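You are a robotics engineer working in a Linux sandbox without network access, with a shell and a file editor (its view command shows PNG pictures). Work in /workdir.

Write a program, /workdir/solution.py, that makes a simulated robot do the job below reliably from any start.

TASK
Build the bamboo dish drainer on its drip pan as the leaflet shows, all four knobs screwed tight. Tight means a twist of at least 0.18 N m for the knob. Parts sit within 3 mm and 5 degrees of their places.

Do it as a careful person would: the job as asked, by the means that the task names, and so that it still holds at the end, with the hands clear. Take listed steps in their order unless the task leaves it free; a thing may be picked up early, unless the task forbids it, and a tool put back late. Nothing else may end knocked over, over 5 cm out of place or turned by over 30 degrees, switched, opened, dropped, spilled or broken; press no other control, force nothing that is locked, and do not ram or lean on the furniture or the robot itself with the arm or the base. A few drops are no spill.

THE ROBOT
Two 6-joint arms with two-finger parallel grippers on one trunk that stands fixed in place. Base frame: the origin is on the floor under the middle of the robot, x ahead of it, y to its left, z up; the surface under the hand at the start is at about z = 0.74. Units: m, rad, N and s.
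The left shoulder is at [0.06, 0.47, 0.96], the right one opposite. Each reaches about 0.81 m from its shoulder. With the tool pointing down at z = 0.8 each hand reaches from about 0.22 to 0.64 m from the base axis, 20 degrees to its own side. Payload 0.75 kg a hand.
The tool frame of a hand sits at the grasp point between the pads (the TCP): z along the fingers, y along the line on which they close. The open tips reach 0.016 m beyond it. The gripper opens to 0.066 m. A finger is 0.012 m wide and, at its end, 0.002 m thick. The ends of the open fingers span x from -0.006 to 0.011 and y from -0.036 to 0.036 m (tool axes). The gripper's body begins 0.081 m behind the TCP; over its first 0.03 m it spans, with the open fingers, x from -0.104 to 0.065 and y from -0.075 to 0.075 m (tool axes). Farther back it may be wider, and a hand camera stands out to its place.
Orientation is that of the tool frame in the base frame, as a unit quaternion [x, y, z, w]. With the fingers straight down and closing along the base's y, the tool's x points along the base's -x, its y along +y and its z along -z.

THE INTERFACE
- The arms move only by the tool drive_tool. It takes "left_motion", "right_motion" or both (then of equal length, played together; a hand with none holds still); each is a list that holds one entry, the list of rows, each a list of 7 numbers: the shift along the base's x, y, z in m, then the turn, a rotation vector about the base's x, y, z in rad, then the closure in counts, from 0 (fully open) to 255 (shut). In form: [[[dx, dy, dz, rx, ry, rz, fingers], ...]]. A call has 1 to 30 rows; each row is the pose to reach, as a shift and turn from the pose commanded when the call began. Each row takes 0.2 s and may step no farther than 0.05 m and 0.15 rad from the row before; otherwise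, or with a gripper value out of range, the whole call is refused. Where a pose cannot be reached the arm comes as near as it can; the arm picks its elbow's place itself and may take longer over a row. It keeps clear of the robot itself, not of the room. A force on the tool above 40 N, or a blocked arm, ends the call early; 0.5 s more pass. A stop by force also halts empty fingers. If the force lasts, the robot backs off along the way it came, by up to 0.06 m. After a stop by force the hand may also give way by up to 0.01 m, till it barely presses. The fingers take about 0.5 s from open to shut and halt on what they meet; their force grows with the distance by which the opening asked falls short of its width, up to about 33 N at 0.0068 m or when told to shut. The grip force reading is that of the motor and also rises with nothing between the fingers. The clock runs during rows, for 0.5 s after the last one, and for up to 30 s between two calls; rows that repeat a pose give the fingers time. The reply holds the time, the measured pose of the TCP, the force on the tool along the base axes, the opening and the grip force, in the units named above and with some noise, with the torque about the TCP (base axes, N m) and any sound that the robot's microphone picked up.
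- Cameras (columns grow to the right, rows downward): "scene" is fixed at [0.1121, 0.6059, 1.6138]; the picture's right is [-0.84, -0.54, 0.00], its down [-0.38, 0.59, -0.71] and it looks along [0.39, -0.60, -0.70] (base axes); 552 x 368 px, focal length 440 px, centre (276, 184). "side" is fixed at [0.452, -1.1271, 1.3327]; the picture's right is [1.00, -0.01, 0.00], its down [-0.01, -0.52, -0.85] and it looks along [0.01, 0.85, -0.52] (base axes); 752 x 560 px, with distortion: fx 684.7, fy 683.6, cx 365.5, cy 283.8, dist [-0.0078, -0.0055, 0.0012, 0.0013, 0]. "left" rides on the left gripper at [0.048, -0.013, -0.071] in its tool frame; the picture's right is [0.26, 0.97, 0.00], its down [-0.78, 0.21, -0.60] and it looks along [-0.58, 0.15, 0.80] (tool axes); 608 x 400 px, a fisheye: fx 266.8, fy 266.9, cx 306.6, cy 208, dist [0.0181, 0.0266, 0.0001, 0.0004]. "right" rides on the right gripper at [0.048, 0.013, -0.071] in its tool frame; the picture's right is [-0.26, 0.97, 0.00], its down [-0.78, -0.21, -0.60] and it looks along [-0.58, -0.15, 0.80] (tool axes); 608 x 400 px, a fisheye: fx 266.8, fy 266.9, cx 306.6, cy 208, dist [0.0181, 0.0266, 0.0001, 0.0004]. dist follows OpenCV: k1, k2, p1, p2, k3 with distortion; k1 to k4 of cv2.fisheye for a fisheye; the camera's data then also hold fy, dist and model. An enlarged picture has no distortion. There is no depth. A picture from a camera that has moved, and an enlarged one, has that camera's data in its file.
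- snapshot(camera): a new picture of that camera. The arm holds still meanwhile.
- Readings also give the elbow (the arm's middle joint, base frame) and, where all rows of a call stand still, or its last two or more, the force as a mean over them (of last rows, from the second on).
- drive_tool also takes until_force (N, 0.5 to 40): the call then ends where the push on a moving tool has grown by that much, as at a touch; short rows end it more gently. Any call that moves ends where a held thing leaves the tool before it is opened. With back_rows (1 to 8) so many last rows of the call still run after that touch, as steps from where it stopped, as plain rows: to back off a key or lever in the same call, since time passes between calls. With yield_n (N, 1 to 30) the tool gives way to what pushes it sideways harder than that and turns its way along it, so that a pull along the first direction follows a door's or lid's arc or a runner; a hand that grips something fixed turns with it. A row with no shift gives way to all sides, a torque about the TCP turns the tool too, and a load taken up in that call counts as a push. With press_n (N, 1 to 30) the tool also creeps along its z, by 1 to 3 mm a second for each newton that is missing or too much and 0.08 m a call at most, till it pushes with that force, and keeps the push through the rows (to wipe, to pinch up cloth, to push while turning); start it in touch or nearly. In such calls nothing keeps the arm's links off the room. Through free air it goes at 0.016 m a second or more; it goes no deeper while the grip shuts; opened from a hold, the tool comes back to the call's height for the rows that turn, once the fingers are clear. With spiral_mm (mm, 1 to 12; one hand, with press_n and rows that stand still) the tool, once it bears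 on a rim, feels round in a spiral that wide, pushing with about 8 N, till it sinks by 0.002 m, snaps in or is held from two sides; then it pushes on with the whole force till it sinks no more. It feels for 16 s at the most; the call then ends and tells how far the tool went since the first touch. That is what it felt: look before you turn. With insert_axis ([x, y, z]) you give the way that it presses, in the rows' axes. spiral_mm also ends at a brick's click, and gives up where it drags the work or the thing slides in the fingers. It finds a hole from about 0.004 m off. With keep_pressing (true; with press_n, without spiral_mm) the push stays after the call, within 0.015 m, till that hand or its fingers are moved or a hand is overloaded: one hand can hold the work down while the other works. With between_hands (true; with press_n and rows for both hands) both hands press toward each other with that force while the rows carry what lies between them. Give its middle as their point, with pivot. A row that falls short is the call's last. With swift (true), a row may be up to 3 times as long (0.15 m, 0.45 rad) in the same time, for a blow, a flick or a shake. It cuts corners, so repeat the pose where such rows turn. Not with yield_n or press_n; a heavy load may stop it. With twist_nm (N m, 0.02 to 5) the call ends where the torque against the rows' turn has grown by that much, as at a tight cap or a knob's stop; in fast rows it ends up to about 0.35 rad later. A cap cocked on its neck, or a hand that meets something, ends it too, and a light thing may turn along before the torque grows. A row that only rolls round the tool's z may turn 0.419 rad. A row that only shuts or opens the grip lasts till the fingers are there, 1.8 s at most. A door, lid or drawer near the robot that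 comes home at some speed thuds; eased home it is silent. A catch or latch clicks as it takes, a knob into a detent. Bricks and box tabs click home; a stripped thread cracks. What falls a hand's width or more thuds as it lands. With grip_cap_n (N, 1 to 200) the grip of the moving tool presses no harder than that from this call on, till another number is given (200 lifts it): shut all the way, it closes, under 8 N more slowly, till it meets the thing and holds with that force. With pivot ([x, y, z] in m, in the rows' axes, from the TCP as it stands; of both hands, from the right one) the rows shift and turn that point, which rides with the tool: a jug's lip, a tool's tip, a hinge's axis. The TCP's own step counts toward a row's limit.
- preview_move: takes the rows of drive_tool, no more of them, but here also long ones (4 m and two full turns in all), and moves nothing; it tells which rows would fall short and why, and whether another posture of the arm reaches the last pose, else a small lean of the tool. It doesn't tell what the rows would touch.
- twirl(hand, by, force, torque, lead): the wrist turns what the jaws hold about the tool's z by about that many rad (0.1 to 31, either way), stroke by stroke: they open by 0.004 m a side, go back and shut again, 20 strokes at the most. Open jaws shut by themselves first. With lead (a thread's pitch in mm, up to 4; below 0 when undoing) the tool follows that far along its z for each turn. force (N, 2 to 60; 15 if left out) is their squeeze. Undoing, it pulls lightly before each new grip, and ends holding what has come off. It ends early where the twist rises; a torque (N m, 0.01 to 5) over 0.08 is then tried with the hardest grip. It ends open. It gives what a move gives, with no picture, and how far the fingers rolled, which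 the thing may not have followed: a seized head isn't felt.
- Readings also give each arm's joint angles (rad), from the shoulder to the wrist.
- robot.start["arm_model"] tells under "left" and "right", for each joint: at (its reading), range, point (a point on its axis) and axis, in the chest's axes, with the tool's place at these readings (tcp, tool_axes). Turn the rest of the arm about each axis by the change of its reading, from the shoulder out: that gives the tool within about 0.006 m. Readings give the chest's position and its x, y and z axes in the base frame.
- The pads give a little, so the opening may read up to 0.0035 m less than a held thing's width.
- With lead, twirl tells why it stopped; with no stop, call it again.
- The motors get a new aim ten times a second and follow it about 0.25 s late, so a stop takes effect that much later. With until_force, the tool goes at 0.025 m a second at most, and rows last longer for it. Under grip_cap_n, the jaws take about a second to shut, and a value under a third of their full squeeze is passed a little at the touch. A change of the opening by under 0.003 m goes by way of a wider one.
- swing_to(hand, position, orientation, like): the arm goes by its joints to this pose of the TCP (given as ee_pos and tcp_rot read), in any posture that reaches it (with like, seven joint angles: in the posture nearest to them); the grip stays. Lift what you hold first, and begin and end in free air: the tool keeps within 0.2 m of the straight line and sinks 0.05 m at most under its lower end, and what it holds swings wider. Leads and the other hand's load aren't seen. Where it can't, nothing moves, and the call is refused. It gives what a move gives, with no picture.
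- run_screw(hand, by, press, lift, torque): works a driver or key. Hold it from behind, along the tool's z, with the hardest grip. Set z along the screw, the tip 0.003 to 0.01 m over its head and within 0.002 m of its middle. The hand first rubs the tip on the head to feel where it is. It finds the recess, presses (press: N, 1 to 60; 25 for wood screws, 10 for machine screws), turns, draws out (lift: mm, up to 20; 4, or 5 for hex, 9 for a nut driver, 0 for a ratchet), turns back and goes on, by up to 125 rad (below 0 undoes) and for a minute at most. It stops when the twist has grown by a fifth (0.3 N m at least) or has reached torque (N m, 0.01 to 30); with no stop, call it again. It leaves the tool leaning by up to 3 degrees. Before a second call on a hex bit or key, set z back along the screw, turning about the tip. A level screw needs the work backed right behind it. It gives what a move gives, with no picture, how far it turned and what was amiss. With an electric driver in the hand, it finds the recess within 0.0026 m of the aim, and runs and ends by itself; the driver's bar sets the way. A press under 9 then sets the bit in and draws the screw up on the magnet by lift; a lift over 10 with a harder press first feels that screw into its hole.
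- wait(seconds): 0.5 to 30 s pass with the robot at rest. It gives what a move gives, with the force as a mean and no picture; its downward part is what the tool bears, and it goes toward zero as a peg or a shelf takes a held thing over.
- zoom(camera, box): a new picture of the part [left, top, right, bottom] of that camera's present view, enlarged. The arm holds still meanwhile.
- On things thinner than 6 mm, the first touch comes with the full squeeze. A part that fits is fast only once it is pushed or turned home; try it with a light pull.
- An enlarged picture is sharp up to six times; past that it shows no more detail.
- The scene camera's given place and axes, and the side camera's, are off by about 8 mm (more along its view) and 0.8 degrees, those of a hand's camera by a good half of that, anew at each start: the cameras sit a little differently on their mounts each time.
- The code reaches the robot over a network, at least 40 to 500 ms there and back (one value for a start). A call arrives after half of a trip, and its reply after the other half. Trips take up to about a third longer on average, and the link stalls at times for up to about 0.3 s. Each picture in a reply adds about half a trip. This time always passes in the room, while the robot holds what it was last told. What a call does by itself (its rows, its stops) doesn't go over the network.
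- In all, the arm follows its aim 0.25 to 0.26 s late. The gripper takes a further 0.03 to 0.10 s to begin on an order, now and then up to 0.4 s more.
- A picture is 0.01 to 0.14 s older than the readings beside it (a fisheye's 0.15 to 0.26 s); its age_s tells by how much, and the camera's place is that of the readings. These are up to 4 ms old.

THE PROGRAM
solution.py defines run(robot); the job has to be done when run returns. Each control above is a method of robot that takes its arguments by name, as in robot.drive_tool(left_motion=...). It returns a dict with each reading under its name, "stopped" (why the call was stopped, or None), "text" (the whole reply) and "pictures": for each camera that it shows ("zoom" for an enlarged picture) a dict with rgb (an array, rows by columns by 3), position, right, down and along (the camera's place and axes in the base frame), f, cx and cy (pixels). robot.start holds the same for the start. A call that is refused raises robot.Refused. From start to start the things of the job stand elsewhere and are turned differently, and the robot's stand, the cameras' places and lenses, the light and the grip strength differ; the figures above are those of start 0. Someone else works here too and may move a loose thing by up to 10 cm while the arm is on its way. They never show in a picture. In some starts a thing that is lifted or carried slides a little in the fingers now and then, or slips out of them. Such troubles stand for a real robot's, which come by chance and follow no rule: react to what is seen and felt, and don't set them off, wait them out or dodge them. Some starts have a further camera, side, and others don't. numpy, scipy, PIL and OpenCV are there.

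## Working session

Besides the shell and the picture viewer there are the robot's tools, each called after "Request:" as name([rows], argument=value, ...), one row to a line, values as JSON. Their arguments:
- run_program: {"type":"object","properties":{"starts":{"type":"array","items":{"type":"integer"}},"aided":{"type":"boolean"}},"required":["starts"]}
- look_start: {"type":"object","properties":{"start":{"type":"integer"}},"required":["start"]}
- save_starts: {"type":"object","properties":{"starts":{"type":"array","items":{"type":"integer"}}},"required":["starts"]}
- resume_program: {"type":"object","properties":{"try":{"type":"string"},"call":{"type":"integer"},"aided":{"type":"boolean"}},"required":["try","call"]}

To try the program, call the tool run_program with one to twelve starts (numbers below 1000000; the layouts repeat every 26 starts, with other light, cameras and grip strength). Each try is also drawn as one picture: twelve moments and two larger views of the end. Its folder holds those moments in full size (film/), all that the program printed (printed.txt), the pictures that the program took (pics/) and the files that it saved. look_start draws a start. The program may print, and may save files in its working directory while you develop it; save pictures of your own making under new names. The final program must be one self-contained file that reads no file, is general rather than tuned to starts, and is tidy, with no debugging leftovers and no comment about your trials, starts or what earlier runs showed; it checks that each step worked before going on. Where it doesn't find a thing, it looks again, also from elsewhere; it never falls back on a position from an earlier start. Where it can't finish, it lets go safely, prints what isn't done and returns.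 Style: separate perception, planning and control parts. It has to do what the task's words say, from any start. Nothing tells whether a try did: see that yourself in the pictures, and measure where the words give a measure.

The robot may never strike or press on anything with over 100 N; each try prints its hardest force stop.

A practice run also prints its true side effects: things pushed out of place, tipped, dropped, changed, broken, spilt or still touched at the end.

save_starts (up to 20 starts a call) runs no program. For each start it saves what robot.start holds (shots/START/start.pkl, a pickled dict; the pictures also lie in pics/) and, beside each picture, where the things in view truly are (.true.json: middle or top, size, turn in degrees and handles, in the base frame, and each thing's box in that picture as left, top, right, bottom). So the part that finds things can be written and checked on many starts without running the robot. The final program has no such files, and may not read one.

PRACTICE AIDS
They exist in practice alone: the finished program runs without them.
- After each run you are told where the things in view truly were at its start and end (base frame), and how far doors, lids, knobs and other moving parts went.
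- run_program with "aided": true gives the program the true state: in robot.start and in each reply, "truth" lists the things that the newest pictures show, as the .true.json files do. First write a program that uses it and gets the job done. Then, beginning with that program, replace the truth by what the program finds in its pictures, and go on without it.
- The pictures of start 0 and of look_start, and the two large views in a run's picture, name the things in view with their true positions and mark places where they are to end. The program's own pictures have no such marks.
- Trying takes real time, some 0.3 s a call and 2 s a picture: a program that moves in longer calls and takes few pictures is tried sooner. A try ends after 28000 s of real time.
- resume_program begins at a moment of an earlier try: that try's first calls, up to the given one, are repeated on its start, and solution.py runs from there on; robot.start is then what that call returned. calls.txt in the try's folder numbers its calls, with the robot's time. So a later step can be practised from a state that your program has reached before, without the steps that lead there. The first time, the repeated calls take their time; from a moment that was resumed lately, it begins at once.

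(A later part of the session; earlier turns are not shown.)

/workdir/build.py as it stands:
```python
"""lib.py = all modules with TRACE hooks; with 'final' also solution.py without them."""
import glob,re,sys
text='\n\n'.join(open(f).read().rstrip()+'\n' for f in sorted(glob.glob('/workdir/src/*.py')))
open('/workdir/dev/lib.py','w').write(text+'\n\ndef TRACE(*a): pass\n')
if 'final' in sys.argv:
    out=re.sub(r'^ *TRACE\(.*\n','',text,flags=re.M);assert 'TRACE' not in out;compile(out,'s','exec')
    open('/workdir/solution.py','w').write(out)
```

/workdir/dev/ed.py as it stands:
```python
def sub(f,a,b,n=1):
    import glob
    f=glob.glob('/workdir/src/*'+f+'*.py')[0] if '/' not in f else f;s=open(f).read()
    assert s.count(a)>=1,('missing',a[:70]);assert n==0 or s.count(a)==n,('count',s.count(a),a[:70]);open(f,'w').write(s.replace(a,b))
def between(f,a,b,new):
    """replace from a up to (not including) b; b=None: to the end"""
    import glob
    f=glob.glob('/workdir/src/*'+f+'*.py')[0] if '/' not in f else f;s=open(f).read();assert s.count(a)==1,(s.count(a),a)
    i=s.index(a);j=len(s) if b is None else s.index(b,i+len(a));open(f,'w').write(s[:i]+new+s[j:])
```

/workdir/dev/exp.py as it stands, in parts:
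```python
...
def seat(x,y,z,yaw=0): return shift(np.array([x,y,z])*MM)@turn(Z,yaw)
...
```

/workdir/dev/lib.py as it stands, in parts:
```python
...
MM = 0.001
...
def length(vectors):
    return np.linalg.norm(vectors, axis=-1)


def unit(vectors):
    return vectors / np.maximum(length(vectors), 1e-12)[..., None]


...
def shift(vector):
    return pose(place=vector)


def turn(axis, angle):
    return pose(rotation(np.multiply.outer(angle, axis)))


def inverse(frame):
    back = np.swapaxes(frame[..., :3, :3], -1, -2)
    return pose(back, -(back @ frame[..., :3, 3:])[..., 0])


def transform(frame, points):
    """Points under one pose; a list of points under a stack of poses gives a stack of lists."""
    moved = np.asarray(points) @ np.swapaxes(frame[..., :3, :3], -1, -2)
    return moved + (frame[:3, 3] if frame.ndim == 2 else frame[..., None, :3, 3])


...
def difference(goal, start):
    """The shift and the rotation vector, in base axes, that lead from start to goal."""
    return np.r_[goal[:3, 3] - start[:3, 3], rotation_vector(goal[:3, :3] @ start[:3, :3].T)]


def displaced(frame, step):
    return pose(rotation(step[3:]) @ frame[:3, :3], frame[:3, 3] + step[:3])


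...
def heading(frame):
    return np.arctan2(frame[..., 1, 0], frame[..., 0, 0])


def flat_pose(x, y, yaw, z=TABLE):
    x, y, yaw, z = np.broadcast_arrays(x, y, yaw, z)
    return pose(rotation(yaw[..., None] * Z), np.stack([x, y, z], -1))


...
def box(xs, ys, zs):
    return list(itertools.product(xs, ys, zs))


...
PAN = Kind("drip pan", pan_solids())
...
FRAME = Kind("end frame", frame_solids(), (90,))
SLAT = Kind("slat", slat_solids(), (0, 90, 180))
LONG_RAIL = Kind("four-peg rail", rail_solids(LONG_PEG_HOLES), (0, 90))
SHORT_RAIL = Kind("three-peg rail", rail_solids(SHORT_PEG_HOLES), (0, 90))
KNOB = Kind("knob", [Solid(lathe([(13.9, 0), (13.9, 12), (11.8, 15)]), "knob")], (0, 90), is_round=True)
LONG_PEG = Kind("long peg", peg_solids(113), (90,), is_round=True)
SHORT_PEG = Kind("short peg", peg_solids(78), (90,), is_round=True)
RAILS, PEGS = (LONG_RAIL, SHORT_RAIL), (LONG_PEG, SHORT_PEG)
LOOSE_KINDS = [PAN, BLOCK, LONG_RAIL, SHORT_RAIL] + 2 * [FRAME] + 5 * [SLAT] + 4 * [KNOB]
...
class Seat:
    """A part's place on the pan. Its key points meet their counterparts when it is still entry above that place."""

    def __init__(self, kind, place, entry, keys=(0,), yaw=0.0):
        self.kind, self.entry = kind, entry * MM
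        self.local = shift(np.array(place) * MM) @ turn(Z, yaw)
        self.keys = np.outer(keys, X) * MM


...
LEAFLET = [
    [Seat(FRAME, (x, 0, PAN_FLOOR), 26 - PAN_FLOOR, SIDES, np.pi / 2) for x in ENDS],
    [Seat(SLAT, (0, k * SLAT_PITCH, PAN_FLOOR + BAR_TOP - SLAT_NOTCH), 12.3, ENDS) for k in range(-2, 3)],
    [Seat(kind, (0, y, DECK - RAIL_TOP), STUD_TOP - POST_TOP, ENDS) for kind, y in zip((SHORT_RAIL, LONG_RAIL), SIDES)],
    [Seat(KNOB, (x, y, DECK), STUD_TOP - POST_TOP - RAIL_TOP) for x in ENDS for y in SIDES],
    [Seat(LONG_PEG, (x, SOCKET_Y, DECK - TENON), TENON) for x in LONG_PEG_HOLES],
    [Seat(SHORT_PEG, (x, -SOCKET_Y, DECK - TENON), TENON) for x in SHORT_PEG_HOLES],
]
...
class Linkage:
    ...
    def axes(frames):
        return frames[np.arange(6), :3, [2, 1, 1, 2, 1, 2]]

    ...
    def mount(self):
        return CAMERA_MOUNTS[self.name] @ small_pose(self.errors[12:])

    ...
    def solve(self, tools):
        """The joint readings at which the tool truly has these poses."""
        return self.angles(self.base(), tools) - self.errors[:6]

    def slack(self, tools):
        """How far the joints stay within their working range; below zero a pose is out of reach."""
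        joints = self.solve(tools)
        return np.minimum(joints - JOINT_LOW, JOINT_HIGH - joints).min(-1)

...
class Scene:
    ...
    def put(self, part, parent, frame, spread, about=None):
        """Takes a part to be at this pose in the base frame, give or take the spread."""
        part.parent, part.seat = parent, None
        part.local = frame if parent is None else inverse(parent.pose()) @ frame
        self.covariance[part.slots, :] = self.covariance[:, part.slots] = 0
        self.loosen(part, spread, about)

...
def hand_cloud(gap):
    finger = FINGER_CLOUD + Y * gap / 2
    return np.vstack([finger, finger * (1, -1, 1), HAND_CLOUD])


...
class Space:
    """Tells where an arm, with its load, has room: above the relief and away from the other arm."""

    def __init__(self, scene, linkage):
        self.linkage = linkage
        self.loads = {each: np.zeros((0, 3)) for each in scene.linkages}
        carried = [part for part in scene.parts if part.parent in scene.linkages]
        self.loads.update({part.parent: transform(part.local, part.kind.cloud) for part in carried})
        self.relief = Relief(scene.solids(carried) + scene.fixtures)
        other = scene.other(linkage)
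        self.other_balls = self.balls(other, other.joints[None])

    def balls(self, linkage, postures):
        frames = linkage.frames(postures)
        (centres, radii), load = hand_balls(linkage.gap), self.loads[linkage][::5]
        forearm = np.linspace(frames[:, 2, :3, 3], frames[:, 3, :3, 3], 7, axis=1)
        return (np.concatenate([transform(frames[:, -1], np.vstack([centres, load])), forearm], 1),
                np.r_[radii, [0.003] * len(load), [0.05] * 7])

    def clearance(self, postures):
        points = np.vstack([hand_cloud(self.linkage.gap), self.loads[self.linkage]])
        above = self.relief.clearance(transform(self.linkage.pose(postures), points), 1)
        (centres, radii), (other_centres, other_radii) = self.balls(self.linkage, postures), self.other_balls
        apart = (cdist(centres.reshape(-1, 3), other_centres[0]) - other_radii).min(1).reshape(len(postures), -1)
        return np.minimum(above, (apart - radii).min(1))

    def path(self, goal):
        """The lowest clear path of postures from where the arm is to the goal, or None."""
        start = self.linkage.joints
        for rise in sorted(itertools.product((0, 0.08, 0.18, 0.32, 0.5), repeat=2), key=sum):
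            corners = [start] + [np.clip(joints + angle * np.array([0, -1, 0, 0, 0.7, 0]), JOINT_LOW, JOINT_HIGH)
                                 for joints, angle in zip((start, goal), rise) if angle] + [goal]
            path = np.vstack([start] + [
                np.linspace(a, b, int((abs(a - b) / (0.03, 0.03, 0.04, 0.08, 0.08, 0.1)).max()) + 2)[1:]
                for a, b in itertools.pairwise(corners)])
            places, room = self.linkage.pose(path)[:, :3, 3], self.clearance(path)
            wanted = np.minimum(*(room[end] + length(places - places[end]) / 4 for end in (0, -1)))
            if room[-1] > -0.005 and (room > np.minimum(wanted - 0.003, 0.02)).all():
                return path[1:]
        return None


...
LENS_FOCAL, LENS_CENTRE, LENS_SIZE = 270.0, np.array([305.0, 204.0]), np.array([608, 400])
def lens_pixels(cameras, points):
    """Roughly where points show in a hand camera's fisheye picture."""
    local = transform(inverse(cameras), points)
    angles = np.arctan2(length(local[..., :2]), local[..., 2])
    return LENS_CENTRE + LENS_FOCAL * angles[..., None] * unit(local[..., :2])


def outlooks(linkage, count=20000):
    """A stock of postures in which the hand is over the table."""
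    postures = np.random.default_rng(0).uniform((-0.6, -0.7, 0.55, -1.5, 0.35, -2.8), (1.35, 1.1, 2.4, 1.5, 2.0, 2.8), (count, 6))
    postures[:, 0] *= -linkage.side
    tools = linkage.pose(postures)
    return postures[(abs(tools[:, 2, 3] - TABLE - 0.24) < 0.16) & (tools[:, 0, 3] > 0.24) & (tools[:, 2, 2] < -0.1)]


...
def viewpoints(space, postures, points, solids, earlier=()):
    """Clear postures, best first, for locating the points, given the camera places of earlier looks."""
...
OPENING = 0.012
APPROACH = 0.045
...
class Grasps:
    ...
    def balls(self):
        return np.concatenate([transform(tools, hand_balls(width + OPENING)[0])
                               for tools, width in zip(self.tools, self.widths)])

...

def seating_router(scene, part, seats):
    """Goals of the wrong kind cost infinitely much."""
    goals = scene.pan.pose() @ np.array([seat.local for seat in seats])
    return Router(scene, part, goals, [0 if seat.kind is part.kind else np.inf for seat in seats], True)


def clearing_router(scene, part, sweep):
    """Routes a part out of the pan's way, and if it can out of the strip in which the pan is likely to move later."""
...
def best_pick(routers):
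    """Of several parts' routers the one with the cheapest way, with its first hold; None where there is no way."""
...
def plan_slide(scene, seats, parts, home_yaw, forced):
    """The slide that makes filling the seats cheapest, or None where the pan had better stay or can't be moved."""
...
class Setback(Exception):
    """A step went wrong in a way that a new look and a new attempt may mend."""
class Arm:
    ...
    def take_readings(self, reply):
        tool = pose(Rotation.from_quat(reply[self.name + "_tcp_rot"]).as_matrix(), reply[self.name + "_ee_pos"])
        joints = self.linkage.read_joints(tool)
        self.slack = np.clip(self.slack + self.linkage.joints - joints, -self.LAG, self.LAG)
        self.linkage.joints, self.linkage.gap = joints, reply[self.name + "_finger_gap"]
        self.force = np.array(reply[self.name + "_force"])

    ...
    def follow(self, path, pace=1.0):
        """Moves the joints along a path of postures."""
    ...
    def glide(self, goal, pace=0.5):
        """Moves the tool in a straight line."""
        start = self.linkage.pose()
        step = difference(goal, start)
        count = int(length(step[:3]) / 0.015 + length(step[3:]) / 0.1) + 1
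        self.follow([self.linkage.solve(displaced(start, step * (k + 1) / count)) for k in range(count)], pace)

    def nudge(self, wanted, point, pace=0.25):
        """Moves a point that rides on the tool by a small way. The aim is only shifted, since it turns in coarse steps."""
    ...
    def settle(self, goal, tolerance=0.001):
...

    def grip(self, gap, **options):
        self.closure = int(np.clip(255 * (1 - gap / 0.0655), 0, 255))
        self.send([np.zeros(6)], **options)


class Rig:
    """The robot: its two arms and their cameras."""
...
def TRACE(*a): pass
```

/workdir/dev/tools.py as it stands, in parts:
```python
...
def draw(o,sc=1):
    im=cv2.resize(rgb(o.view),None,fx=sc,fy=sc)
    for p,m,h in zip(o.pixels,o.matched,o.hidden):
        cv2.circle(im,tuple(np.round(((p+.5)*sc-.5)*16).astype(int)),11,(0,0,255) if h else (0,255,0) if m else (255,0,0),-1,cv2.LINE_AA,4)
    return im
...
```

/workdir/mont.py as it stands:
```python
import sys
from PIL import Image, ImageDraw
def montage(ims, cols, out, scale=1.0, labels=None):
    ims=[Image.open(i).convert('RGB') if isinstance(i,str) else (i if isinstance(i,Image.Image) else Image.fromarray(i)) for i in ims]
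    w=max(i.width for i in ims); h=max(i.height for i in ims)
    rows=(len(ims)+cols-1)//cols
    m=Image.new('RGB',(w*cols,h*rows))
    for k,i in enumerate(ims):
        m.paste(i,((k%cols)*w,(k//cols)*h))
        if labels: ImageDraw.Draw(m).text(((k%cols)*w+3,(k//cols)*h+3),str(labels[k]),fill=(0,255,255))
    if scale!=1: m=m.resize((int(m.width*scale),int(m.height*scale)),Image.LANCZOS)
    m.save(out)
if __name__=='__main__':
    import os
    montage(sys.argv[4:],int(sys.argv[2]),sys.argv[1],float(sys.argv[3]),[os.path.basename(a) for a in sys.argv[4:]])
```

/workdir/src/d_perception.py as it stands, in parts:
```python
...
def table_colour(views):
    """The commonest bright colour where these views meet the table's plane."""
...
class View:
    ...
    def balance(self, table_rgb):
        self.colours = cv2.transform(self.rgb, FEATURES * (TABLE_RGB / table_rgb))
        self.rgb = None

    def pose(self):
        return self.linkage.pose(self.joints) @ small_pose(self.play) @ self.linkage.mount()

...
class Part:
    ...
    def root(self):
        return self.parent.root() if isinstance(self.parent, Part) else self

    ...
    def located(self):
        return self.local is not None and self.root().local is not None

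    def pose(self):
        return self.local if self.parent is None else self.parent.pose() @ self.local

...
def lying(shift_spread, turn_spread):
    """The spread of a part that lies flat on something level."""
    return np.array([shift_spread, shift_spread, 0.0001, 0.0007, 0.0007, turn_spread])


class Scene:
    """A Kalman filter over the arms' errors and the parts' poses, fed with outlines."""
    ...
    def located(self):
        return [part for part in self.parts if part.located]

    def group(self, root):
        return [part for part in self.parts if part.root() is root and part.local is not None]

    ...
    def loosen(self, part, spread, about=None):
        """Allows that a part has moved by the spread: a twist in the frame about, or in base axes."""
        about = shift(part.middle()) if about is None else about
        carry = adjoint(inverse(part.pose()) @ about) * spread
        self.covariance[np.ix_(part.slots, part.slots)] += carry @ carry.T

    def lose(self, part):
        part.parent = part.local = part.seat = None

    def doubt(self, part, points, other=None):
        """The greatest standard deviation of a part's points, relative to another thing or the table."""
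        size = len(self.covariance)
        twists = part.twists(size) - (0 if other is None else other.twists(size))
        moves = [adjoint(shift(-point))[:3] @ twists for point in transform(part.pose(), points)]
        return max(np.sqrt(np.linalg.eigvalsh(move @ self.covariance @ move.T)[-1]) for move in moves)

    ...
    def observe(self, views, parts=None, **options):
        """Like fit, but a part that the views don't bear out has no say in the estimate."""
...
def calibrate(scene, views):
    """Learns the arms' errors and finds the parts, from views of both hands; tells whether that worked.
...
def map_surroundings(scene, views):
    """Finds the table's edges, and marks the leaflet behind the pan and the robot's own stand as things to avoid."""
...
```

```bash
cd /workdir && cat > src/h_workshop.py <<'E'
# ======================================================================================
# Control: moving about and looking
# ======================================================================================

def bounds(part):
    return transform(part.pose(), part.kind.bounds)


class Workshop:
    """Joins the robot to the scene: moves that keep clear of things, and looks that update the scene."""

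    PARKED = np.array([-0.2, -0.35, 1.95, 0.0, 1.4, 0.0])
    SURVEY = np.array([
        (0.06, 0.12, 1.76, 0.18, 0.67, 2.6), (0.42, 0.22, 1.97, 1.1, 0.35, 1.45), (0.75, 0.0, 1.9, 0.62, 0.81, 1.4),
        (-0.64, 0.13, 1.83, 0.72, 1.03, 1.0), (0.45, 0.32, 1.51, 0.59, 1.12, 0.7), (0.34, 0.32, 1.29, 0.2, 1.58, 0.0),
        (-0.53, 0.05, 1.98, 0.35, 1.43, -1.2), (0.58, -0.24, 2.45, -0.48, 0.43, -2.2)])
    WIDE = (110, 10, 500, 390)

    def __init__(self, robot):
        self.rig = Rig(robot)
        self.arms = self.rig.arms
        self.scene = Scene([arm.linkage for arm in self.arms])
        self.outlooks = {arm: outlooks(arm.linkage) for arm in self.arms}
        self.table_rgb = {}

    @staticmethod
    def mirrored(arm, posture):
        return posture * np.where((1, 0, 0, 1, 0, 1), -arm.linkage.side, 1)

    def arm_of(self, linkage):
        return self.arms[self.scene.linkages.index(linkage)]

    def held(self, arm):
        return next((part for part in self.scene.parts if part.parent is arm.linkage), None)

    def travel(self, arm, posture, insist=True):
        path = Space(self.scene, arm.linkage).path(posture)
        if path is None and insist:
            self.park(self.rig.other(arm), False)
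            path = Space(self.scene, arm.linkage).path(posture)
        if path is None:
            raise Setback(f"the {arm.name} arm has no clear path")
        arm.follow(path)

    def park(self, arm, insist=True):
        self.travel(arm, np.r_[self.mirrored(arm, self.PARKED)[:5], arm.linkage.joints[5]], insist)

    def approach(self, arm, tool, height):
        """Brings the tool above a pose, with the other arm out of the way down to it."""
        postures = arm.linkage.solve(shift(np.outer((height, 0), Z)) @ tool)
        if Space(self.scene, arm.linkage).separation(postures).min() < 0.025:
            self.park(self.rig.other(arm))
        self.travel(arm, postures[0])

    def survey(self):
        views = []
        for arm in self.arms:
            self.park(self.rig.other(arm))
            own = []
            for posture in self.mirrored(arm, self.SURVEY):
                self.travel(arm, np.minimum(posture, (0.15, 9, 9, 9, 9, 9)) if arm.linkage.side > 0 else posture)
                own.append(self.rig.picture(arm, self.WIDE))
            self.table_rgb[arm] = table_colour(own)
            for view in own:
                view.balance(self.table_rgb[arm])
            views += own
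        return views

    def picture(self, arm, points=None):
        """A wide view, or one enlarged to what the camera sees of the points."""
        window = self.WIDE
        if points is not None:
            pixels = np.clip(lens_pixels(arm.linkage.pose() @ arm.linkage.mount(), points), (50, 0), (558, 400))
            low, high = pixels.min(0) - 14, pixels.max(0) + 14
            middle, half = (low + high) / 2, np.maximum((high - low) / 2, 50)
            window = np.clip([middle - half, middle + half], 0, LENS_SIZE).ravel()
        view = self.rig.picture(arm, window)
        view.balance(self.table_rgb[arm])
        return view

    def look(self, arms, points):
        evidence = self.scene.observe([self.picture(arm, points) for arm in arms])
        TRACE("look", evidence)
        return evidence

    def go_and_see(self, arm, points, parts, earlier=(), ahead=()):
        """Brings the camera to where it best sees the points, which lie on the parts, and returns its place."""
        other = self.rig.other(arm).linkage
        solids = other.solids(other.joints, other.gap) + self.scene.solids(parts)
        space = Space(self.scene, arm.linkage, ahead)
        for posture in itertools.islice(viewpoints(space, self.outlooks[arm], points, solids, earlier), 8):
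            if np.array_equal(posture, arm.linkage.joints):
                break
            path = space.path(posture)
            if path is not None:
                arm.follow(path)
                break
        return (arm.linkage.pose() @ arm.linkage.mount())[:3, 3]
E
cat > src/i_handling.py <<'E'
# ======================================================================================
# Control: handling parts
# ======================================================================================

# How far a part may shift and turn in the fingers, in the tool's axes.
SLIPPING = np.array([0.003, 0.0005, 0.003, 0.01, 0.06, 0.03])
SETTLING = np.r_[[0.0015] * 3, [0.02] * 3]


class Handler(Workshop):
    """Picks parts up, passes them on, puts them down and fits them."""

    def expect(self, evidence, part):
        if evidence[part].refutes:
            self.scene.lose(part.root())
            raise Setback(f"the {part} is not where it was")

    def close_on(self, arm, part, hold):
        arm.settle(part.pose() @ hold.tool)
        arm.grip(0)
        TRACE("note", "closed", arm.linkage.gap, hold.width)
        if not -0.0045 < arm.linkage.gap - hold.width < 0.002:
            arm.grip(hold.width + OPENING)
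            raise Setback(f"the fingers missed the {part}")

    def take_hold(self, part, hold):
        arm = self.arm_of(hold.linkage)
        arm.set_gap(hold.width + OPENING)
        self.approach(arm, part.pose() @ hold.tool, APPROACH)
        self.scene.loosen(part.root(), lying(0.002, 0.01))
        self.expect(self.look([arm], bounds(part)), part)
        arm.glide(shift(0.008 * Z) @ part.pose() @ hold.tool)
        self.close_on(arm, part, hold)
        return arm

    def rise(self, arm, height):
        tool = arm.linkage.pose()
        heights = np.linspace(0, height, 8)
        arm.glide(shift(heights[arm.linkage.slack(shift(np.outer(heights, Z)) @ tool) > -0.15].max(initial=0.02) * Z) @ tool)

    def pick(self, part, hold):
        arm = self.take_hold(part, hold)
        self.scene.put(part, arm.linkage, part.pose(), SETTLING)
        self.rise(arm, 0.11 if part.kind in PEGS else APPROACH)

    def let_go(self, arm, part, parent):
        arm.grip(arm.linkage.gap + OPENING)
        self.scene.put(part, parent, part.pose(), SETTLING)

    def check_load(self, arm, part, arms, points):
        self.scene.loosen(part, SLIPPING, arm.linkage.pose())
        evidence = self.look(arms, points)
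        self.expect(evidence, part)
        return evidence

    def put_down(self, part, frame):
        arm = self.arm_of(part.parent)
        self.approach(arm, frame @ inverse(part.local), 0.035)
        self.check_load(arm, part, [arm], np.vstack([bounds(part), transform(frame, part.kind.bounds)]))
        arm.glide(shift(0.005 * Z) @ frame @ inverse(part.local))
        arm.settle(frame @ inverse(part.local), 0.002)
        self.let_go(arm, part, None)
        self.scene.put(part, None, frame, lying(0.003, 0.03))
        self.rise(arm, APPROACH)

    def hand_over(self, part, frame, hold):
        giver, taker = self.arm_of(part.parent), self.arm_of(hold.linkage)
        back = shift(-APPROACH * Z)
        self.approach(giver, frame @ inverse(part.local), 0)
        taker.set_gap(hold.width + 2 * OPENING)
        self.travel(taker, taker.linkage.solve(part.pose() @ hold.tool @ back), False)
        self.check_load(giver, part, self.arms, bounds(part))
        taker.glide(part.pose() @ hold.tool)
        self.close_on(taker, part, hold)
        giver.grip(giver.linkage.gap + 2 * OPENING)
        self.scene.put(part, taker.linkage, taker.linkage.pose() @ inverse(hold.tool), SETTLING)
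        giver.glide(giver.linkage.pose() @ back)

    def line_up(self, arm, part, seat, local):
        scene, other = self.scene, self.rig.other(arm)

        def tool(height):
            return shift(height * Z) @ seat_pose(scene, seat, local) @ inverse(part.local)

        self.approach(arm, tool(0), seat.entry + 0.02)
        eyes = []
        for height in (0.008, 0.003):
            goal = seat_pose(scene, seat, local)
            eyes.append(self.go_and_see(other, transform(goal, seat.keys) + seat.entry * Z, [part, *scene.group(scene.pan)],
                                        eyes, [arm.linkage.solve(tool(0))]))
            scene.loosen(scene.pan, lying(0.001, 0.005))
            before = part.pose()
            self.expect(self.check_load(arm, part, self.arms, self.work_area(part, seat, goal)), scene.pan)
            TRACE("note", "moved in hand", difference(part.pose(), before) / MM, "doubt", scene.doubt(part, seat.keys, scene.pan) / MM)
            arm.glide(tool(seat.entry + height))
            TRACE("note", "lined up", difference(part.pose(), seat_pose(scene, seat, local)) / MM)

    @staticmethod
    def work_area(part, seat, goal):
        around = np.array(box((-0.03, 0.03), (-0.03, 0.03), (-0.03, 0.01)))
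        return np.vstack([bounds(part), *(key + around for key in transform(goal, seat.keys))])

    def lower(self, arm, part, seat, local, heights):
        for height in heights:
            error = difference(shift(height * Z) @ seat_pose(self.scene, seat, local), part.pose())
            arm.nudge(error[:3], part.pose()[:3, 3])
            TRACE("note", "lowered to", height, difference(part.pose(), seat_pose(self.scene, seat, local)) / MM, arm.force)

    def fit(self, part, seat, frame):
        arm, scene = self.arm_of(part.parent), self.scene
        local = inverse(scene.pan.pose()) @ frame
        self.line_up(arm, part, seat, local)
        TRACE("save", "lined", (part, seat, local))
        self.lower(arm, part, seat, local, np.r_[seat.entry + 0.002, np.arange(seat.entry, 0, -0.005), -0.001])
        self.check_load(arm, part, self.arms, self.work_area(part, seat, frame))
        TRACE("note", "seen", difference(part.pose(), scene.pan.pose() @ local) / MM)
        self.let_go(arm, part, scene.pan)
        self.look(self.arms, self.work_area(part, seat, frame))
        TRACE("note", "released", difference(part.pose(), scene.pan.pose() @ local) / MM)
        part.seat = seat
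        self.rise(arm, APPROACH)

    def slide(self, hold, sweep):
        scene = self.scene
        arm = self.take_hold(scene.pan, hold)
        grasp = inverse(scene.pan.pose()) @ arm.linkage.pose()
        TRACE("save", "slide", (hold, sweep))
        arm.follow(arm.linkage.solve(sweep[1:] @ grasp), 0.25)
        moved = arm.linkage.pose() @ inverse(grasp)
        TRACE("note", "slid", difference(moved, sweep[-1]) / MM, arm.force, arm.linkage.gap)
        point = arm.linkage.pose()[:3, 3]
        frame = flat_pose(*point[:2], heading(moved)) @ shift(-grasp[:3, 3] * (1, 1, 0))
        arm.grip(hold.width + OPENING)
        scene.put(scene.pan, None, frame, lying(0.005, 0.08), shift(point))
        self.rise(arm, APPROACH)
        other = self.rig.other(arm)
        self.go_and_see(other, bounds(scene.pan), scene.group(scene.pan))
        self.expect(self.look(self.arms, bounds(scene.pan)), scene.pan)
        TRACE("note", "pan off", difference(scene.pan.pose(), frame) / MM)
E
cat > src/j_job.py <<'E'
# ======================================================================================
# The job
# ======================================================================================

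class Job:
    """Works through the leaflet's steps."""

    def __init__(self, robot):
        self.hands = Handler(robot)
        self.scene = self.hands.scene
        self.home_yaw = 0.0
        self.planned_for = None

    def get_bearings(self):
        scene = self.scene
        views = self.hands.survey()
        if not calibrate(scene, views) or not scene.pan.located:
            raise Setback("the parts can't be made out")
        map_surroundings(scene, views)
        if scene.pan.pose()[:2, 1] @ (1, -0.3) < 0:
            scene.put(scene.pan, None, scene.pan.pose() @ turn(Z, np.pi), lying(0.002, 0.01))
        self.home_yaw = heading(scene.pan.pose())

    def open_seats(self):
        taken = [part.seat for part in self.scene.parts]
        return next(filter(None, ([seat for seat in step if seat not in taken] for step in LEAFLET)), [])

    def carry(self, router, hold, seats):
        part = router.part
        TRACE("op", "pick", part, hold)
        self.hands.pick(part, hold)
        while part.parent in self.scene.linkages:
            leg = router.leg()
            TRACE("op", "leg", part, leg)
            if leg.frame is None:
                raise Setback(f"there is no way on for the {part}")
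            if leg.taker:
                self.hands.hand_over(part, leg.frame, leg.taker)
            elif seats and leg.goal is not None:
                self.hands.fit(part, seats[leg.goal], leg.frame)
            else:
                self.hands.put_down(part, leg.frame)

    def advance(self):
        scene, seats = self.scene, self.open_seats()
        parts = [part for part in scene.located() if not part.seat and any(seat.kind is part.kind for seat in seats)]
        step = next(step for step in LEAFLET if seats[0] in step)
        fresh, self.planned_for = step is not self.planned_for, step
        plan = None if fresh else best_pick([seating_router(scene, part, seats) for part in parts])
        if plan:
            return self.carry(*plan, seats)
        slide = plan_slide(scene, seats, parts, self.home_yaw, not fresh)
        if slide:
            for blocker in slide.blockers:
                self.carry(*best_pick([clearing_router(scene, blocker, slide.sweep)]), None)
            TRACE("op", "slide", scene.pan, slide)
            self.hands.slide(slide.hold, slide.sweep)
        elif not fresh:
            raise Setback("no part can be brought to its place")


def run(robot):
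    job = Job(robot)
    job.get_bearings()
    while job.open_seats():
        job.advance()
E
cd dev; cat > e1.py <<'E'
from ed import *
sub('g_con','''    def grip(self, gap, **options):
        self.closure = int(np.clip(255 * (1 - gap / 0.0655), 0, 255))
''','''    def set_gap(self, gap):
        """The fingers take this gap during the next move."""
        self.closure = int(np.clip(255 * (1 - gap / 0.0655), 0, 255))

    def grip(self, gap, **options):
        self.set_gap(gap)
''')
sub('e_sp','def __init__(self, scene, linkage):','def __init__(self, scene, linkage, ahead=()):')
sub('e_sp','self.balls(other, other.joints[None])','self.balls(other, np.array([other.joints, *ahead]))')
between('e_sp','''    def clearance(self, postures):''','''    def path(''','''    def separation(self, postures):
        (centres, radii), (other_centres, other_radii) = self.balls(self.linkage, postures), self.other_balls
        apart = cdist(centres.reshape(-1, 3), other_centres.reshape(-1, 3)) - np.tile(other_radii, len(other_centres))
        return (apart.min(1).reshape(len(postures), -1) - radii).min(1)

    def clearance(self, postures):
        points = np.vstack([hand_cloud(self.linkage.gap), self.loads[self.linkage]])
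        above = self.relief.clearance(transform(self.linkage.pose(postures), points), 1)
        return np.minimum(above, self.separation(postures))

''')
sub('b_kit','''    """A part's place on the pan. Its key points meet their counterparts when it is still entry above that place."""

    def __init__(self, kind, place, entry, keys=(0,), yaw=0.0):
        self.kind, self.entry = kind, entry * MM''','''    """A part's place on the pan. Its key points meet the bearing parts when it is still entry above that place."""

    def __init__(self, kind, bearer, place, entry, keys=(0,), yaw=0.0):
        self.kind, self.bearer, self.entry = kind, bearer, entry * MM''')
sub('b_kit','Seat(FRAME, (','Seat(FRAME, PAN, (');sub('b_kit','Seat(SLAT, (','Seat(SLAT, FRAME, (');sub('b_kit','Seat(kind, (','Seat(kind, FRAME, (')
sub('b_kit','Seat(KNOB, (','Seat(KNOB, FRAME, (');sub('b_kit','Seat(LONG_PEG, (','Seat(LONG_PEG, LONG_RAIL, (');sub('b_kit','Seat(SHORT_PEG, (','Seat(SHORT_PEG, SHORT_RAIL, (')
sub('f_gr','''def seating_router(''','''def seat_pose(scene, seat, local):
    """Where a part must go to mate with the bearing parts as they truly stand; local is its ideal pose on the pan."""
    keys = transform(local, seat.keys) + seat.entry * Z
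    bearers = [part for part in scene.parts if part.seat and part.kind is seat.bearer]
    mates = keys.copy()
    for mate in mates if bearers else ():
        bearer = min(bearers, key=lambda part: length(part.local[:2, 3] - mate[:2]))
        mate[:] = transform(max(bearer.local @ inverse(bearer.seat.local @ bearer.kind.spins), key=np.trace), mate)
    yaw = np.cross(unit(keys[-1] - keys[0]), unit(mates[-1] - mates[0]))[2]
    return scene.pan.pose() @ displaced(local, np.r_[(mates - keys).mean(0), yaw * Z])


def seating_router(''')
E
python3 e1.py; cd ..; python3 build.py
cat > dev/harness.py <<'E'
"""Dev harness: tracing, overlay pictures, state pickles for resume_program."""
from tools import *
import traceback
class H: n=0;t=0;last=None;verbose=1;job=None;stop=None;t0=time.time();truth=None;reply=None
SKIP=('left_','right_','chest','time','left joints','right joints','truth')
class Halt(BaseException): pass
def xy(F): return '(%.2f,%.2f,%d)'%(F[0,3],F[1,3],np.degrees(heading(F)))
def gd(h): T=h.tool;return h.linkage.name[0].upper()+'%d/%d'%(abs(T[0,3]+.012*T[0,2])*1e3,np.degrees(np.arccos(min(1,-T[2,2]))).round())
def fmt(x):
    if isinstance(x,np.ndarray): return '['+' '.join('%.1f'%v for v in x.ravel())+']'
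    return '%.4g'%x if isinstance(x,float) else str(x)
def say(*a): print(f'[{H.n}]',*map(fmt,a),flush=True)
def trace(tag,*a):
    if tag=='call':
        H.n+=1;c,k,r=a
        if 'time' in r: H.t=r['time'];H.reply=r
        H.truth=r.get('truth')
        ex=[l for l in r['text'].split('\n') if not l.startswith(SKIP)] if c!='zoom' else []
        if ex or r['stopped']: say('CALL',c,r['stopped'],ex)
    elif tag=='fit': H.last=a[0]
    elif tag=='look': overlay();say('   look',ev(a[0]))
    elif tag=='note': say('  ',*a)
    elif tag=='save': save(*a)
    elif tag=='op':
        x=a[2];say('OP',a[0],a[1],xy(a[1].pose()),gd(x) if a[0]=='pick' else (gd(x.hold),xy(x.sweep[-1])) if a[0]=='slide' else (x.frame is not None and xy(x.frame),x.goal is not None and int(x.goal),x.taker and gd(x.taker)),'t %d real %d cpu %d'%(H.t,time.time()-H.t0,time.process_time()))
    elif tag=='settle' and H.verbose>1: say('    settle',a[1]*1e3)
    elif tag=='follow' and H.verbose>2: say('    follow err',(a[1]-a[0].linkage.joints)*1e3)
lib.TRACE=trace
def overlay(name=''):
    if H.last: montage([draw(o) for o in H.last[:4]],len(H.last[:4]),f'ov_{H.n:04d}{name}.jpg')
CONST={**{k.name:k for k in LOOSE_KINDS+list(PEGS)},**{f'st{i}':s for i,s in enumerate(LEAFLET)},**{f'seat{i}_{j}':x for i,s in enumerate(LEAFLET) for j,x in enumerate(s)}}
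class P(pickle.Pickler):
    def persistent_id(s,o): return 'robot' if o is H.job.hands.rig.robot else next((k for k,v in CONST.items() if v is o),None)
def save(name,extra=None):
    P(open(f'state_{H.n}.pkl','wb')).dump((H.job,H.n,extra));say('SAVED',name)
    if H.stop and H.stop(name,extra): raise Halt()
def load(robot,run,n):
    class U(pickle.Unpickler):
        def persistent_load(s,k): return robot if k=='robot' else CONST[k]
    H.job,H.n,extra=U(open(f'/workdir/runs/{run}/state_{n}.pkl','rb')).load()
    if robot:
        for a in H.job.hands.arms: a.take_readings(robot.start)
    return H.job,extra
def ev(e): return ' '.join(f'{p.kind.name.split()[-1][:2]}:{v.points}/{v.share*100:.0f}' for p,v in e.items() if v.points>=12)
def mm(v): return (np.array(v)*1e3).round(1)
def go(job):
    try:
        while job.open_seats(): save('step');job.advance()
    except Halt: pass
    except Exception: print(traceback.format_exc()[-900:])
def begin(robot):
    H.job=Job(robot);H.job.get_bearings();return H.job
E
cat > solution.py <<'E'
import sys; sys.path.insert(0,'/workdir/dev')
from harness import *
def run(robot):
    H.verbose=2;H.stop=lambda name,x: name=='lined' and x[0].kind is KNOB
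    go(begin(robot))
E
```

```text
(no output)
```

Request:
run_program(starts=[2,9], aided=true)

```text
start 2: the program ran to its end; ended at 279 s after 166 calls; force stops 0; side effects: dishrack slat4 is still touched; picture: runs/015_start2/film.png
truly, at the start (base frame, m): drip pan middle [0.541, -0.16, 0.753], turned -96.0 degrees; end frame middle [0.554, -0.39, 0.75], turned -94.0 degrees; end frame middle [0.618, -0.562, 0.75], turned -91.0 degrees; slat middle [0.523, 0.027, 0.748], turned -3.0 degrees; slat middle [0.506, 0.07, 0.748], turned 0.0 degrees; slat middle [0.514, 0.108, 0.748], turned 4.0 degrees; slat middle [0.509, 0.153, 0.748], turned -3.0 degrees; slat middle [0.503, 0.195, 0.748], turned 2.0 degrees; four-peg rail middle [0.413, 0.328, 0.747], turned 18.0 degrees; long peg middle [0.385, -0.41, 0.803], turned -97.0 degrees; long peg middle [0.38, -0.451, 0.803], turned -97.0 degrees; long peg middle [0.375, -0.493, 0.803], turned -97.0 degrees; long peg middle [0.37, -0.535, 0.803], turned -97.0 degrees; three-peg rail middle [0.333, -0.074, 0.747], turned -92.0 degrees; short peg middle [0.341, -0.425, 0.786], turned -97.0 degrees; short peg middle [0.336, -0.467, 0.786], turned -97.0 degrees
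truly, at the end (base frame, m): drip pan middle [0.54, -0.16, 0.753], turned -96.0 degrees; end frame middle [0.552, -0.046, 0.8], turned 84.0 degrees; end frame middle [0.527, -0.275, 0.8], turned -96.0 degrees; slat middle [0.51, -0.157, 0.793], turned 84.0 degrees; slat middle [0.54, -0.161, 0.793], turned 84.0 degrees; slat middle [0.514, 0.108, 0.748], turned 4.0 degrees; slat middle [0.509, 0.153, 0.748], turned -3.0 degrees; slat middle [0.388, 0.008, 0.914], turned -89.0 degrees; four-peg rail middle [0.413, 0.328, 0.747], turned 18.0 degrees; long peg middle [0.385, -0.41, 0.803], turned -97.0 degrees; long peg middle [0.38, -0.451, 0.803], turned -97.0 degrees; long peg middle [0.375, -0.493, 0.803], turned -97.0 degrees; long peg middle [0.37, -0.535, 0.803], turned -97.0 degrees; three-peg rail middle [0.333, -0.074, 0.747], turned -92.0 degrees; short peg middle [0.341, -0.425, 0.786], turned -97.0 degrees; short peg middle [0.336, -0.467, 0.786], turned -97.0 degrees
33]    look pa:146/98 fr:343/93 fr:136/99 sl:269/97 sl:208/100
[133]    moved in hand [0.3 0.1 -0.1 8.1 -7.2 -3.9] doubt 1.798
[134]    lined up [-0.9 0.8 18.7 -1.2 4.3 -0.5]
[137]    look pa:134/70 fr:313/94 fr:171/85 sl:223/98 sl:237/99
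[137]    moved in hand [0.3 -0.5 -0.5 -6.8 1.0 -2.0] doubt 1.014
[138]    lined up [0.6 1.3 16.1 -1.0 0.8 5.1]
[138] SAVED lined
[139]    lowered to 0.0143 [0.4 0.3 14.2 -0.7 0.8 5.2] [1.3 0.4 1.8]
[140]    lowered to 0.0123 [-0.1 -0.1 10.7 -0.2 0.8 5.3] [0.1 0.1 1.4]
[141]    lowered to 0.0073 [0.9 -0.9 7.6 -1.3 -1.6 -1.2] [-0.1 -0.3 0.5]
[142]    lowered to 0.0023 [0.1 -0.2 3.1 2.5 -1.5 -2.3] [0.1 0.0 1.9]
[143]    lowered to -0.001 [0.1 -0.4 0.1 2.4 -1.9 -0.8] [1.0 -1.3 2.7]
[145]    look pa:149/61 fr:281/93 fr:171/83 sl:191/98 sl:202/96
[145]    seen [-0.1 -0.6 0.2 4.5 11.7 -1.5]
[148]    look pa:148/62 fr:267/96 fr:173/79 sl:197/92 sl:194/98
[148]    released [-0.1 -0.5 0.1 4.4 21.8 -1.7]
[149] SAVED step
[149] OP pick slat (0.50,0.19,-178) L32/36 t 242 real 329 cpu 19
[151]    look sl:267/97 sl:86/99 sl:154/83
[152]     settle [1.1 -0.3 -8.9 -4.8 4.4 9.8]
[153]     settle [-0.3 0.7 0.2 -14.0 -4.7 13.1]
[154]    closed 0.011 0.012
[155] OP leg slat (0.50,0.19,-179) ('(0.38,0.00,90)', False, 'R32/24') t 252 real 339 cpu 19
[160]    look pa:138/98 ra:306/87 fr:98/99 sl:248/99 sl:85/83 sl:38/100 sl:65/100 kn:19/100 kn:45/100 kn:36/100
[161]     settle [-1.5 1.4 -0.8 -2.2 0.0 -1.8]
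[162]     settle [-0.4 0.2 0.8 -2.2 0.1 -1.9]
[163]    closed 0.011 0.012
[165] OP leg slat (0.38,0.00,90) ('(0.47,-0.16,83)', 0, None) t 275 real 373 cpu 19
ce()
                                         ~~~~~~~~~~~^^
  File "/workdir/dev/lib.py", line 2032, in advance
    return self.carry(*plan, seats)
           ~~~~~~~~~~^^^^^^^^^^^^^^
  File "/workdir/dev/lib.py", line 2021, in carry
    self.hands.fit(part, seats[leg.goal], leg.frame)
    ~~~~~~~~~~~~~~^^^^^^^^^^^^^^^^^^^^^^^^^^^^^^^^^^
  File "/workdir/dev/lib.py", line 1952, in fit
    self.line_up(arm, part, seat, local)
    ~~~~~~~~~~~~^^^^^^^^^^^^^^^^^^^^^^^^
  File "/workdir/dev/lib.py", line 1925, in line_up
    self.approach(arm, tool(0), seat.entry + 0.02)
    ~~~~~~~~~~~~~^^^^^^^^^^^^^^^^^^^^^^^^^^^^^^^^^
  File "/workdir/dev/lib.py", line 1793, in approach
    self.travel(arm, postures[0])
    ~~~~~~~~~~~^^^^^^^^^^^^^^^^^^
  File "/workdir/dev/lib.py", line 1782, in travel
    raise Setback(f"the {arm.name} arm has no clear path")
lib.Setback: the right arm has no clear path

start 9: the program ran to its end; ended at 75 s after 44 calls; force stops 0; side effects: none; picture: runs/015_start9/film.png
truly, at the start (base frame, m): drip pan middle [0.558, 0.006, 0.753], turned -89.0 degrees; end frame middle [0.6, -0.245, 0.75], turned -91.0 degrees; end frame middle [0.592, -0.412, 0.75], turned -117.0 degrees; slat middle [0.593, 0.179, 0.748], turned -4.0 degrees; slat middle [0.644, 0.24, 0.748], turned 4.0 degrees; slat middle [0.346, 0.401, 0.748], turned -84.0 degrees; slat middle [0.517, 0.291, 0.748], turned -3.0 degrees; slat middle [0.53, 0.343, 0.748], turned -6.0 degrees; four-peg rail middle [0.551, 0.402, 0.747], turned -1.0 degrees; long peg middle [0.408, -0.21, 0.803], turned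 -86.0 degrees; long peg middle [0.411, -0.252, 0.803], turned -86.0 degrees; long peg middle [0.414, -0.293, 0.803], turned -86.0 degrees; long peg middle [0.417, -0.335, 0.803], turned -86.0 degrees; three-peg rail middle [0.392, -0.025, 0.747], turned -93.0 degrees; short peg middle [0.368, -0.234, 0.786], turned -86.0 degrees; short peg middle [0.371, -0.276, 0.786], turned -86.0 degrees
truly, at the end (base frame, m): drip pan middle [0.558, 0.006, 0.753], turned -89.0 degrees; end frame middle [0.6, -0.245, 0.75], turned -91.0 degrees; end frame middle [0.596, -0.396, 0.75], turned -168.0 degrees; slat middle [0.593, 0.179, 0.748], turned -4.0 degrees; slat middle [0.644, 0.24, 0.748], turned 4.0 degrees; slat middle [0.346, 0.401, 0.748], turned -84.0 degrees; slat middle [0.517, 0.291, 0.748], turned -3.0 degrees; slat middle [0.53, 0.343, 0.748], turned -6.0 degrees; four-peg rail middle [0.551, 0.402, 0.747], turned -1.0 degrees; long peg middle [0.408, -0.21, 0.803], turned -86.0 degrees; long peg middle [0.411, -0.252, 0.803], turned -86.0 degrees; long peg middle [0.414, -0.293, 0.803], turned -86.0 degrees; long peg middle [0.417, -0.335, 0.803], turned -86.0 degrees; three-peg rail middle [0.392, -0.025, 0.747], turned -93.0 degrees; short peg middle [0.368, -0.234, 0.786], turned -86.0 degrees; short peg middle [0.371, -0.276, 0.786], turned -86.0 degrees
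[34] SAVED step
[34] SAVED step
[34] OP pick end frame (0.61,-0.36,-26) R85/45 t 50 real 76 cpu 13
[36]    look fr:128/91
[37]     settle [-3.0 0.7 -8.7 4.7 5.5 4.9]
[38]     settle [1.3 -0.0 1.1 5.2 10.2 12.3]
[39]     settle [1.3 -0.2 1.0 2.3 8.4 14.9]
[40]     settle [-0.8 0.2 -2.2 1.4 11.2 12.6]
[41]     settle [-0.5 0.4 -0.3 4.5 15.0 12.8]
[42]    closed 0.0187 0.02
[43] OP leg end frame (0.61,-0.36,-26) ('(0.56,-0.10,-178)', 1, None) t 72 real 101 cpu 14
[44] CALL drive_tool stopped in row 7 (right hand): the held thing left the tool; the commanded pose is now the measured one ['stopped in row 7 (right hand): the held thing left the tool; the commanded pose is now the measured one']
^^^^^^^^^^^^^^^^^^^^^^^^^^^^
  File "/workdir/dev/lib.py", line 1952, in fit
    self.line_up(arm, part, seat, local)
    ~~~~~~~~~~~~^^^^^^^^^^^^^^^^^^^^^^^^
  File "/workdir/dev/lib.py", line 1925, in line_up
    self.approach(arm, tool(0), seat.entry + 0.02)
    ~~~~~~~~~~~~~^^^^^^^^^^^^^^^^^^^^^^^^^^^^^^^^^
  File "/workdir/dev/lib.py", line 1793, in approach
    self.travel(arm, postures[0])
    ~~~~~~~~~~~^^^^^^^^^^^^^^^^^^
  File "/workdir/dev/lib.py", line 1783, in travel
    arm.follow(path)
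    ~~~~~~~~~~^^^^^^
  File "/workdir/dev/lib.py", line 1666, in follow
    self.drive(aims, pace)
    ~~~~~~~~~~^^^^^^^^^^^^
  File "/workdir/dev/lib.py", line 1646, in drive
    raise Setback(f"the {self.name} arm was stopped: {reply['stopped']}")
lib.Setback: the right arm was stopped: stopped in row 7 (right hand): the held thing left the tool; the commanded pose is now the measured one
```

```bash
cd /workdir && grep -v "look\|SAVED" runs/015_start2/printed.txt | head -95 | cut -c1-120; sed -n 40,46p runs/015_start9/calls.txt | cut -c1-200
```

```text
[34] OP pick end frame (0.61,-0.51,-1) R85/45 t 60 real 87 cpu 12
[37]     settle [-1.6 -2.3 -6.5 -3.8 2.4 2.9]
[38]     settle [-0.8 0.1 0.7 -7.5 7.9 -2.6]
[39]    closed 0.0186 0.02
[40] OP leg end frame (0.61,-0.51,-1) ('(0.52,-0.28,-6)', 1, None) t 79 real 104 cpu 12
[44]    moved in hand [0.4 -1.8 -0.3 -10.9 4.7 -3.2] doubt 0.6952
[45]    lined up [0.4 2.5 29.8 6.4 0.6 4.5]
[48]    moved in hand [0.6 0.2 0.1 1.7 -4.5 0.5] doubt 0.5457
[49]    lined up [-0.2 -0.6 25.5 2.1 -2.0 0.9]
[50]    lowered to 0.0243 [0.4 -0.5 24.3 0.9 -0.6 0.3] [-5.5 -3.7 0.2]
[51]    lowered to 0.0223 [-0.0 -0.9 22.9 -0.9 0.2 -1.5] [-2.8 -3.5 0.4]
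[52]    lowered to 0.0173 [-0.8 0.6 16.8 -5.3 2.1 -0.4] [-4.7 -3.6 0.8]
[53]    lowered to 0.0123 [0.7 0.8 12.1 2.0 -4.7 2.7] [1.5 2.3 1.3]
[54]    lowered to 0.0073 [0.1 0.7 6.4 4.8 -11.7 1.6] [1.4 1.7 0.9]
[55]    lowered to 0.0023 [0.1 0.8 2.7 7.3 -14.5 2.9] [2.4 3.0 1.6]
[56]    lowered to -0.001 [0.1 0.9 1.4 9.1 -15.3 4.9] [1.4 2.5 5.3]
[58]    seen [0.1 0.4 1.6 5.1 -15.2 3.7]
[61]    released [-0.1 -0.1 0.0 -13.4 3.6 0.1]
[62] OP pick end frame (0.55,-0.34,-4) R85/52 t 106 real 151 cpu 13
[66]     settle [-0.9 -4.5 -8.6 -10.5 0.9 -3.6]
[67]     settle [-0.1 -0.1 -0.2 -11.1 2.7 -9.1]
[68]    closed 0.0186 0.02
[69] OP leg end frame (0.55,-0.34,-4) ('(0.55,-0.05,173)', 0, None) t 120 real 163 cpu 13
[73]    moved in hand [-1.4 -0.8 0.6 4.0 -1.2 -1.2] doubt 0.4126
[74]    lined up [0.0 -1.1 30.0 -6.2 1.4 3.9]
[77]    moved in hand [0.4 -0.2 -0.2 -5.9 -1.9 3.2] doubt 0.7819
[78]    lined up [2.1 -0.1 26.7 -0.3 -8.9 -1.6]
[79]    lowered to 0.0243 [0.7 -0.7 24.7 2.3 -8.7 -6.0] [1.3 0.0 1.0]
[80]    lowered to 0.0223 [-0.2 -0.7 21.3 0.1 -4.8 -7.4] [1.8 -0.7 1.9]
[81]    lowered to 0.0173 [0.7 -0.3 18.8 -5.2 0.7 -8.2] [-5.8 -5.1 3.7]
[82]    lowered to 0.0123 [0.7 2.9 13.4 5.5 -16.0 -1.3] [1.7 -0.6 1.5]
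[83]    lowered to 0.0073 [-1.1 1.4 8.8 5.7 -17.8 2.7] [2.5 1.8 1.9]
[84]    lowered to 0.0023 [-2.0 -0.7 1.0 -3.2 -6.4 -0.1] [-4.5 -2.4 1.8]
[85]    lowered to -0.001 [-1.1 0.2 -0.0 -1.3 -0.8 -2.2] [-7.4 -4.5 5.2]
[87]    seen [-0.5 -1.0 0.5 -45.3 6.8 6.3]
[90]    released [-0.4 -1.8 0.1 -30.6 6.9 3.0]
[91] OP pick slat (0.52,0.02,-3) R62/24 t 150 real 214 cpu 16
[95]     settle [2.0 1.4 -4.5 10.6 -5.8 -4.0]
[96]     settle [-0.5 0.1 0.4 3.9 -3.7 -1.4]
[97]    closed 0.011 0.012
[98] OP leg slat (0.52,0.02,-3) ('(0.51,-0.16,83)', 1, None) t 167 real 228 cpu 16
[103]    moved in hand [-0.5 -1.1 -0.0 12.1 26.9 -0.3] doubt 0.4918
[104]    lined up [1.0 0.1 22.2 -1.3 2.5 1.2]
[107]    moved in hand [0.7 -0.3 -0.4 -2.5 -17.1 -4.5] doubt 1.883
[108]    lined up [-0.8 0.1 14.5 2.4 -2.2 0.3]
[109]    lowered to 0.0143 [0.4 0.4 14.8 3.7 -3.7 0.1] [-6.0 -1.0 0.2]
[110]    lowered to 0.0123 [0.9 0.5 12.8 2.4 -2.2 0.3] [-5.6 -2.2 0.4]
[111]    lowered to 0.0073 [1.3 0.3 8.5 7.0 -9.7 2.3] [0.8 0.6 2.0]
[112]    lowered to 0.0023 [-0.2 -0.5 3.2 7.9 -11.6 -2.1] [0.2 -0.6 2.0]
[113]    lowered to -0.001 [0.4 0.2 -0.6 6.5 -7.1 -2.6] [-5.4 -2.5 3.0]
[115]    seen [0.7 -1.0 -1.2 1.3 -21.5 -3.6]
[118]    released [0.6 -1.2 -1.9 1.2 -8.5 -3.5]
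[119] OP pick slat (0.50,0.06,0) R88/36 t 198 real 270 cpu 17
[123]     settle [0.3 2.4 -4.9 6.8 -3.9 3.5]
[124]     settle [-1.2 -0.4 -1.3 -2.0 -2.0 4.9]
[125]     settle [-0.2 -1.3 -1.4 -2.7 -1.9 6.9]
[126]     settle [0.0 -1.0 -0.9 0.5 -2.0 3.7]
[127]     settle [0.0 -0.8 -0.5 2.4 -2.0 4.3]
[128]    closed 0.011 0.012
[129] OP leg slat (0.50,0.06,0) ('(0.53,-0.17,83)', 1, None) t 215 real 289 cpu 17
[133]    moved in hand [0.3 0.1 -0.1 8.1 -7.2 -3.9] doubt 1.798
[134]    lined up [-0.9 0.8 18.7 -1.2 4.3 -0.5]
[137]    moved in hand [0.3 -0.5 -0.5 -6.8 1.0 -2.0] doubt 1.014
[138]    lined up [0.6 1.3 16.1 -1.0 0.8 5.1]
[139]    lowered to 0.0143 [0.4 0.3 14.2 -0.7 0.8 5.2] [1.3 0.4 1.8]
[140]    lowered to 0.0123 [-0.1 -0.1 10.7 -0.2 0.8 5.3] [0.1 0.1 1.4]
[141]    lowered to 0.0073 [0.9 -0.9 7.6 -1.3 -1.6 -1.2] [-0.1 -0.3 0.5]
[142]    lowered to 0.0023 [0.1 -0.2 3.1 2.5 -1.5 -2.3] [0.1 0.0 1.9]
[143]    lowered to -0.001 [0.1 -0.4 0.1 2.4 -1.9 -0.8] [1.0 -1.3 2.7]
[145]    seen [-0.1 -0.6 0.2 4.5 11.7 -1.5]
[148]    released [-0.1 -0.5 0.1 4.4 21.8 -1.7]
[149] OP pick slat (0.50,0.19,-178) L32/36 t 242 real 329 cpu 19
[152]     settle [1.1 -0.3 -8.9 -4.8 4.4 9.8]
[153]     settle [-0.3 0.7 0.2 -14.0 -4.7 13.1]
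[154]    closed 0.011 0.012
[155] OP leg slat (0.50,0.19,-179) ('(0.38,0.00,90)', False, 'R32/24') t 252 real 339 cpu 19
[161]     settle [-1.5 1.4 -0.8 -2.2 0.0 -1.8]
[162]     settle [-0.4 0.2 0.8 -2.2 0.1 -1.9]
[163]    closed 0.011 0.012
[165] OP leg slat (0.38,0.00,90) ('(0.47,-0.16,83)', 0, None) t 275 real 373 cpu 19
ce()
                                         ~~~~~~~~~~~^^
  File "/workdir/dev/lib.py", line 2032, in advance
    return self.carry(*plan, seats)
           ~~~~~~~~~~^^^^^^^^^^^^^^
  File "/workdir/dev/lib.py", line 2021, in carry
    self.hands.fit(part, seats[leg.goal], leg.frame)
    ~~~~~~~~~~~~~~^^^^^^^^^^^^^^^^^^^^^^^^^^^^^^^^^^
  File "/workdir/dev/lib.py", line 1952, in fit
    self.line_up(arm, part, seat, local)
    ~~~~~~~~~~~~^^^^^^^^^^^^^^^^^^^^^^^^
  File "/workdir/dev/lib.py", line 1925, in line_up
    self.approach(arm, tool(0), seat.entry + 0.02)
    ~~~~~~~~~~~~~^^^^^^^^^^^^^^^^^^^^^^^^^^^^^^^^^
  File "/workdir/dev/lib.py", line 1793, in approach
40 69.6 s drive_tool
41 70.4 s drive_tool
42 71.4 s drive_tool
43 72.6 s drive_tool
44 74.6 s drive_tool
```

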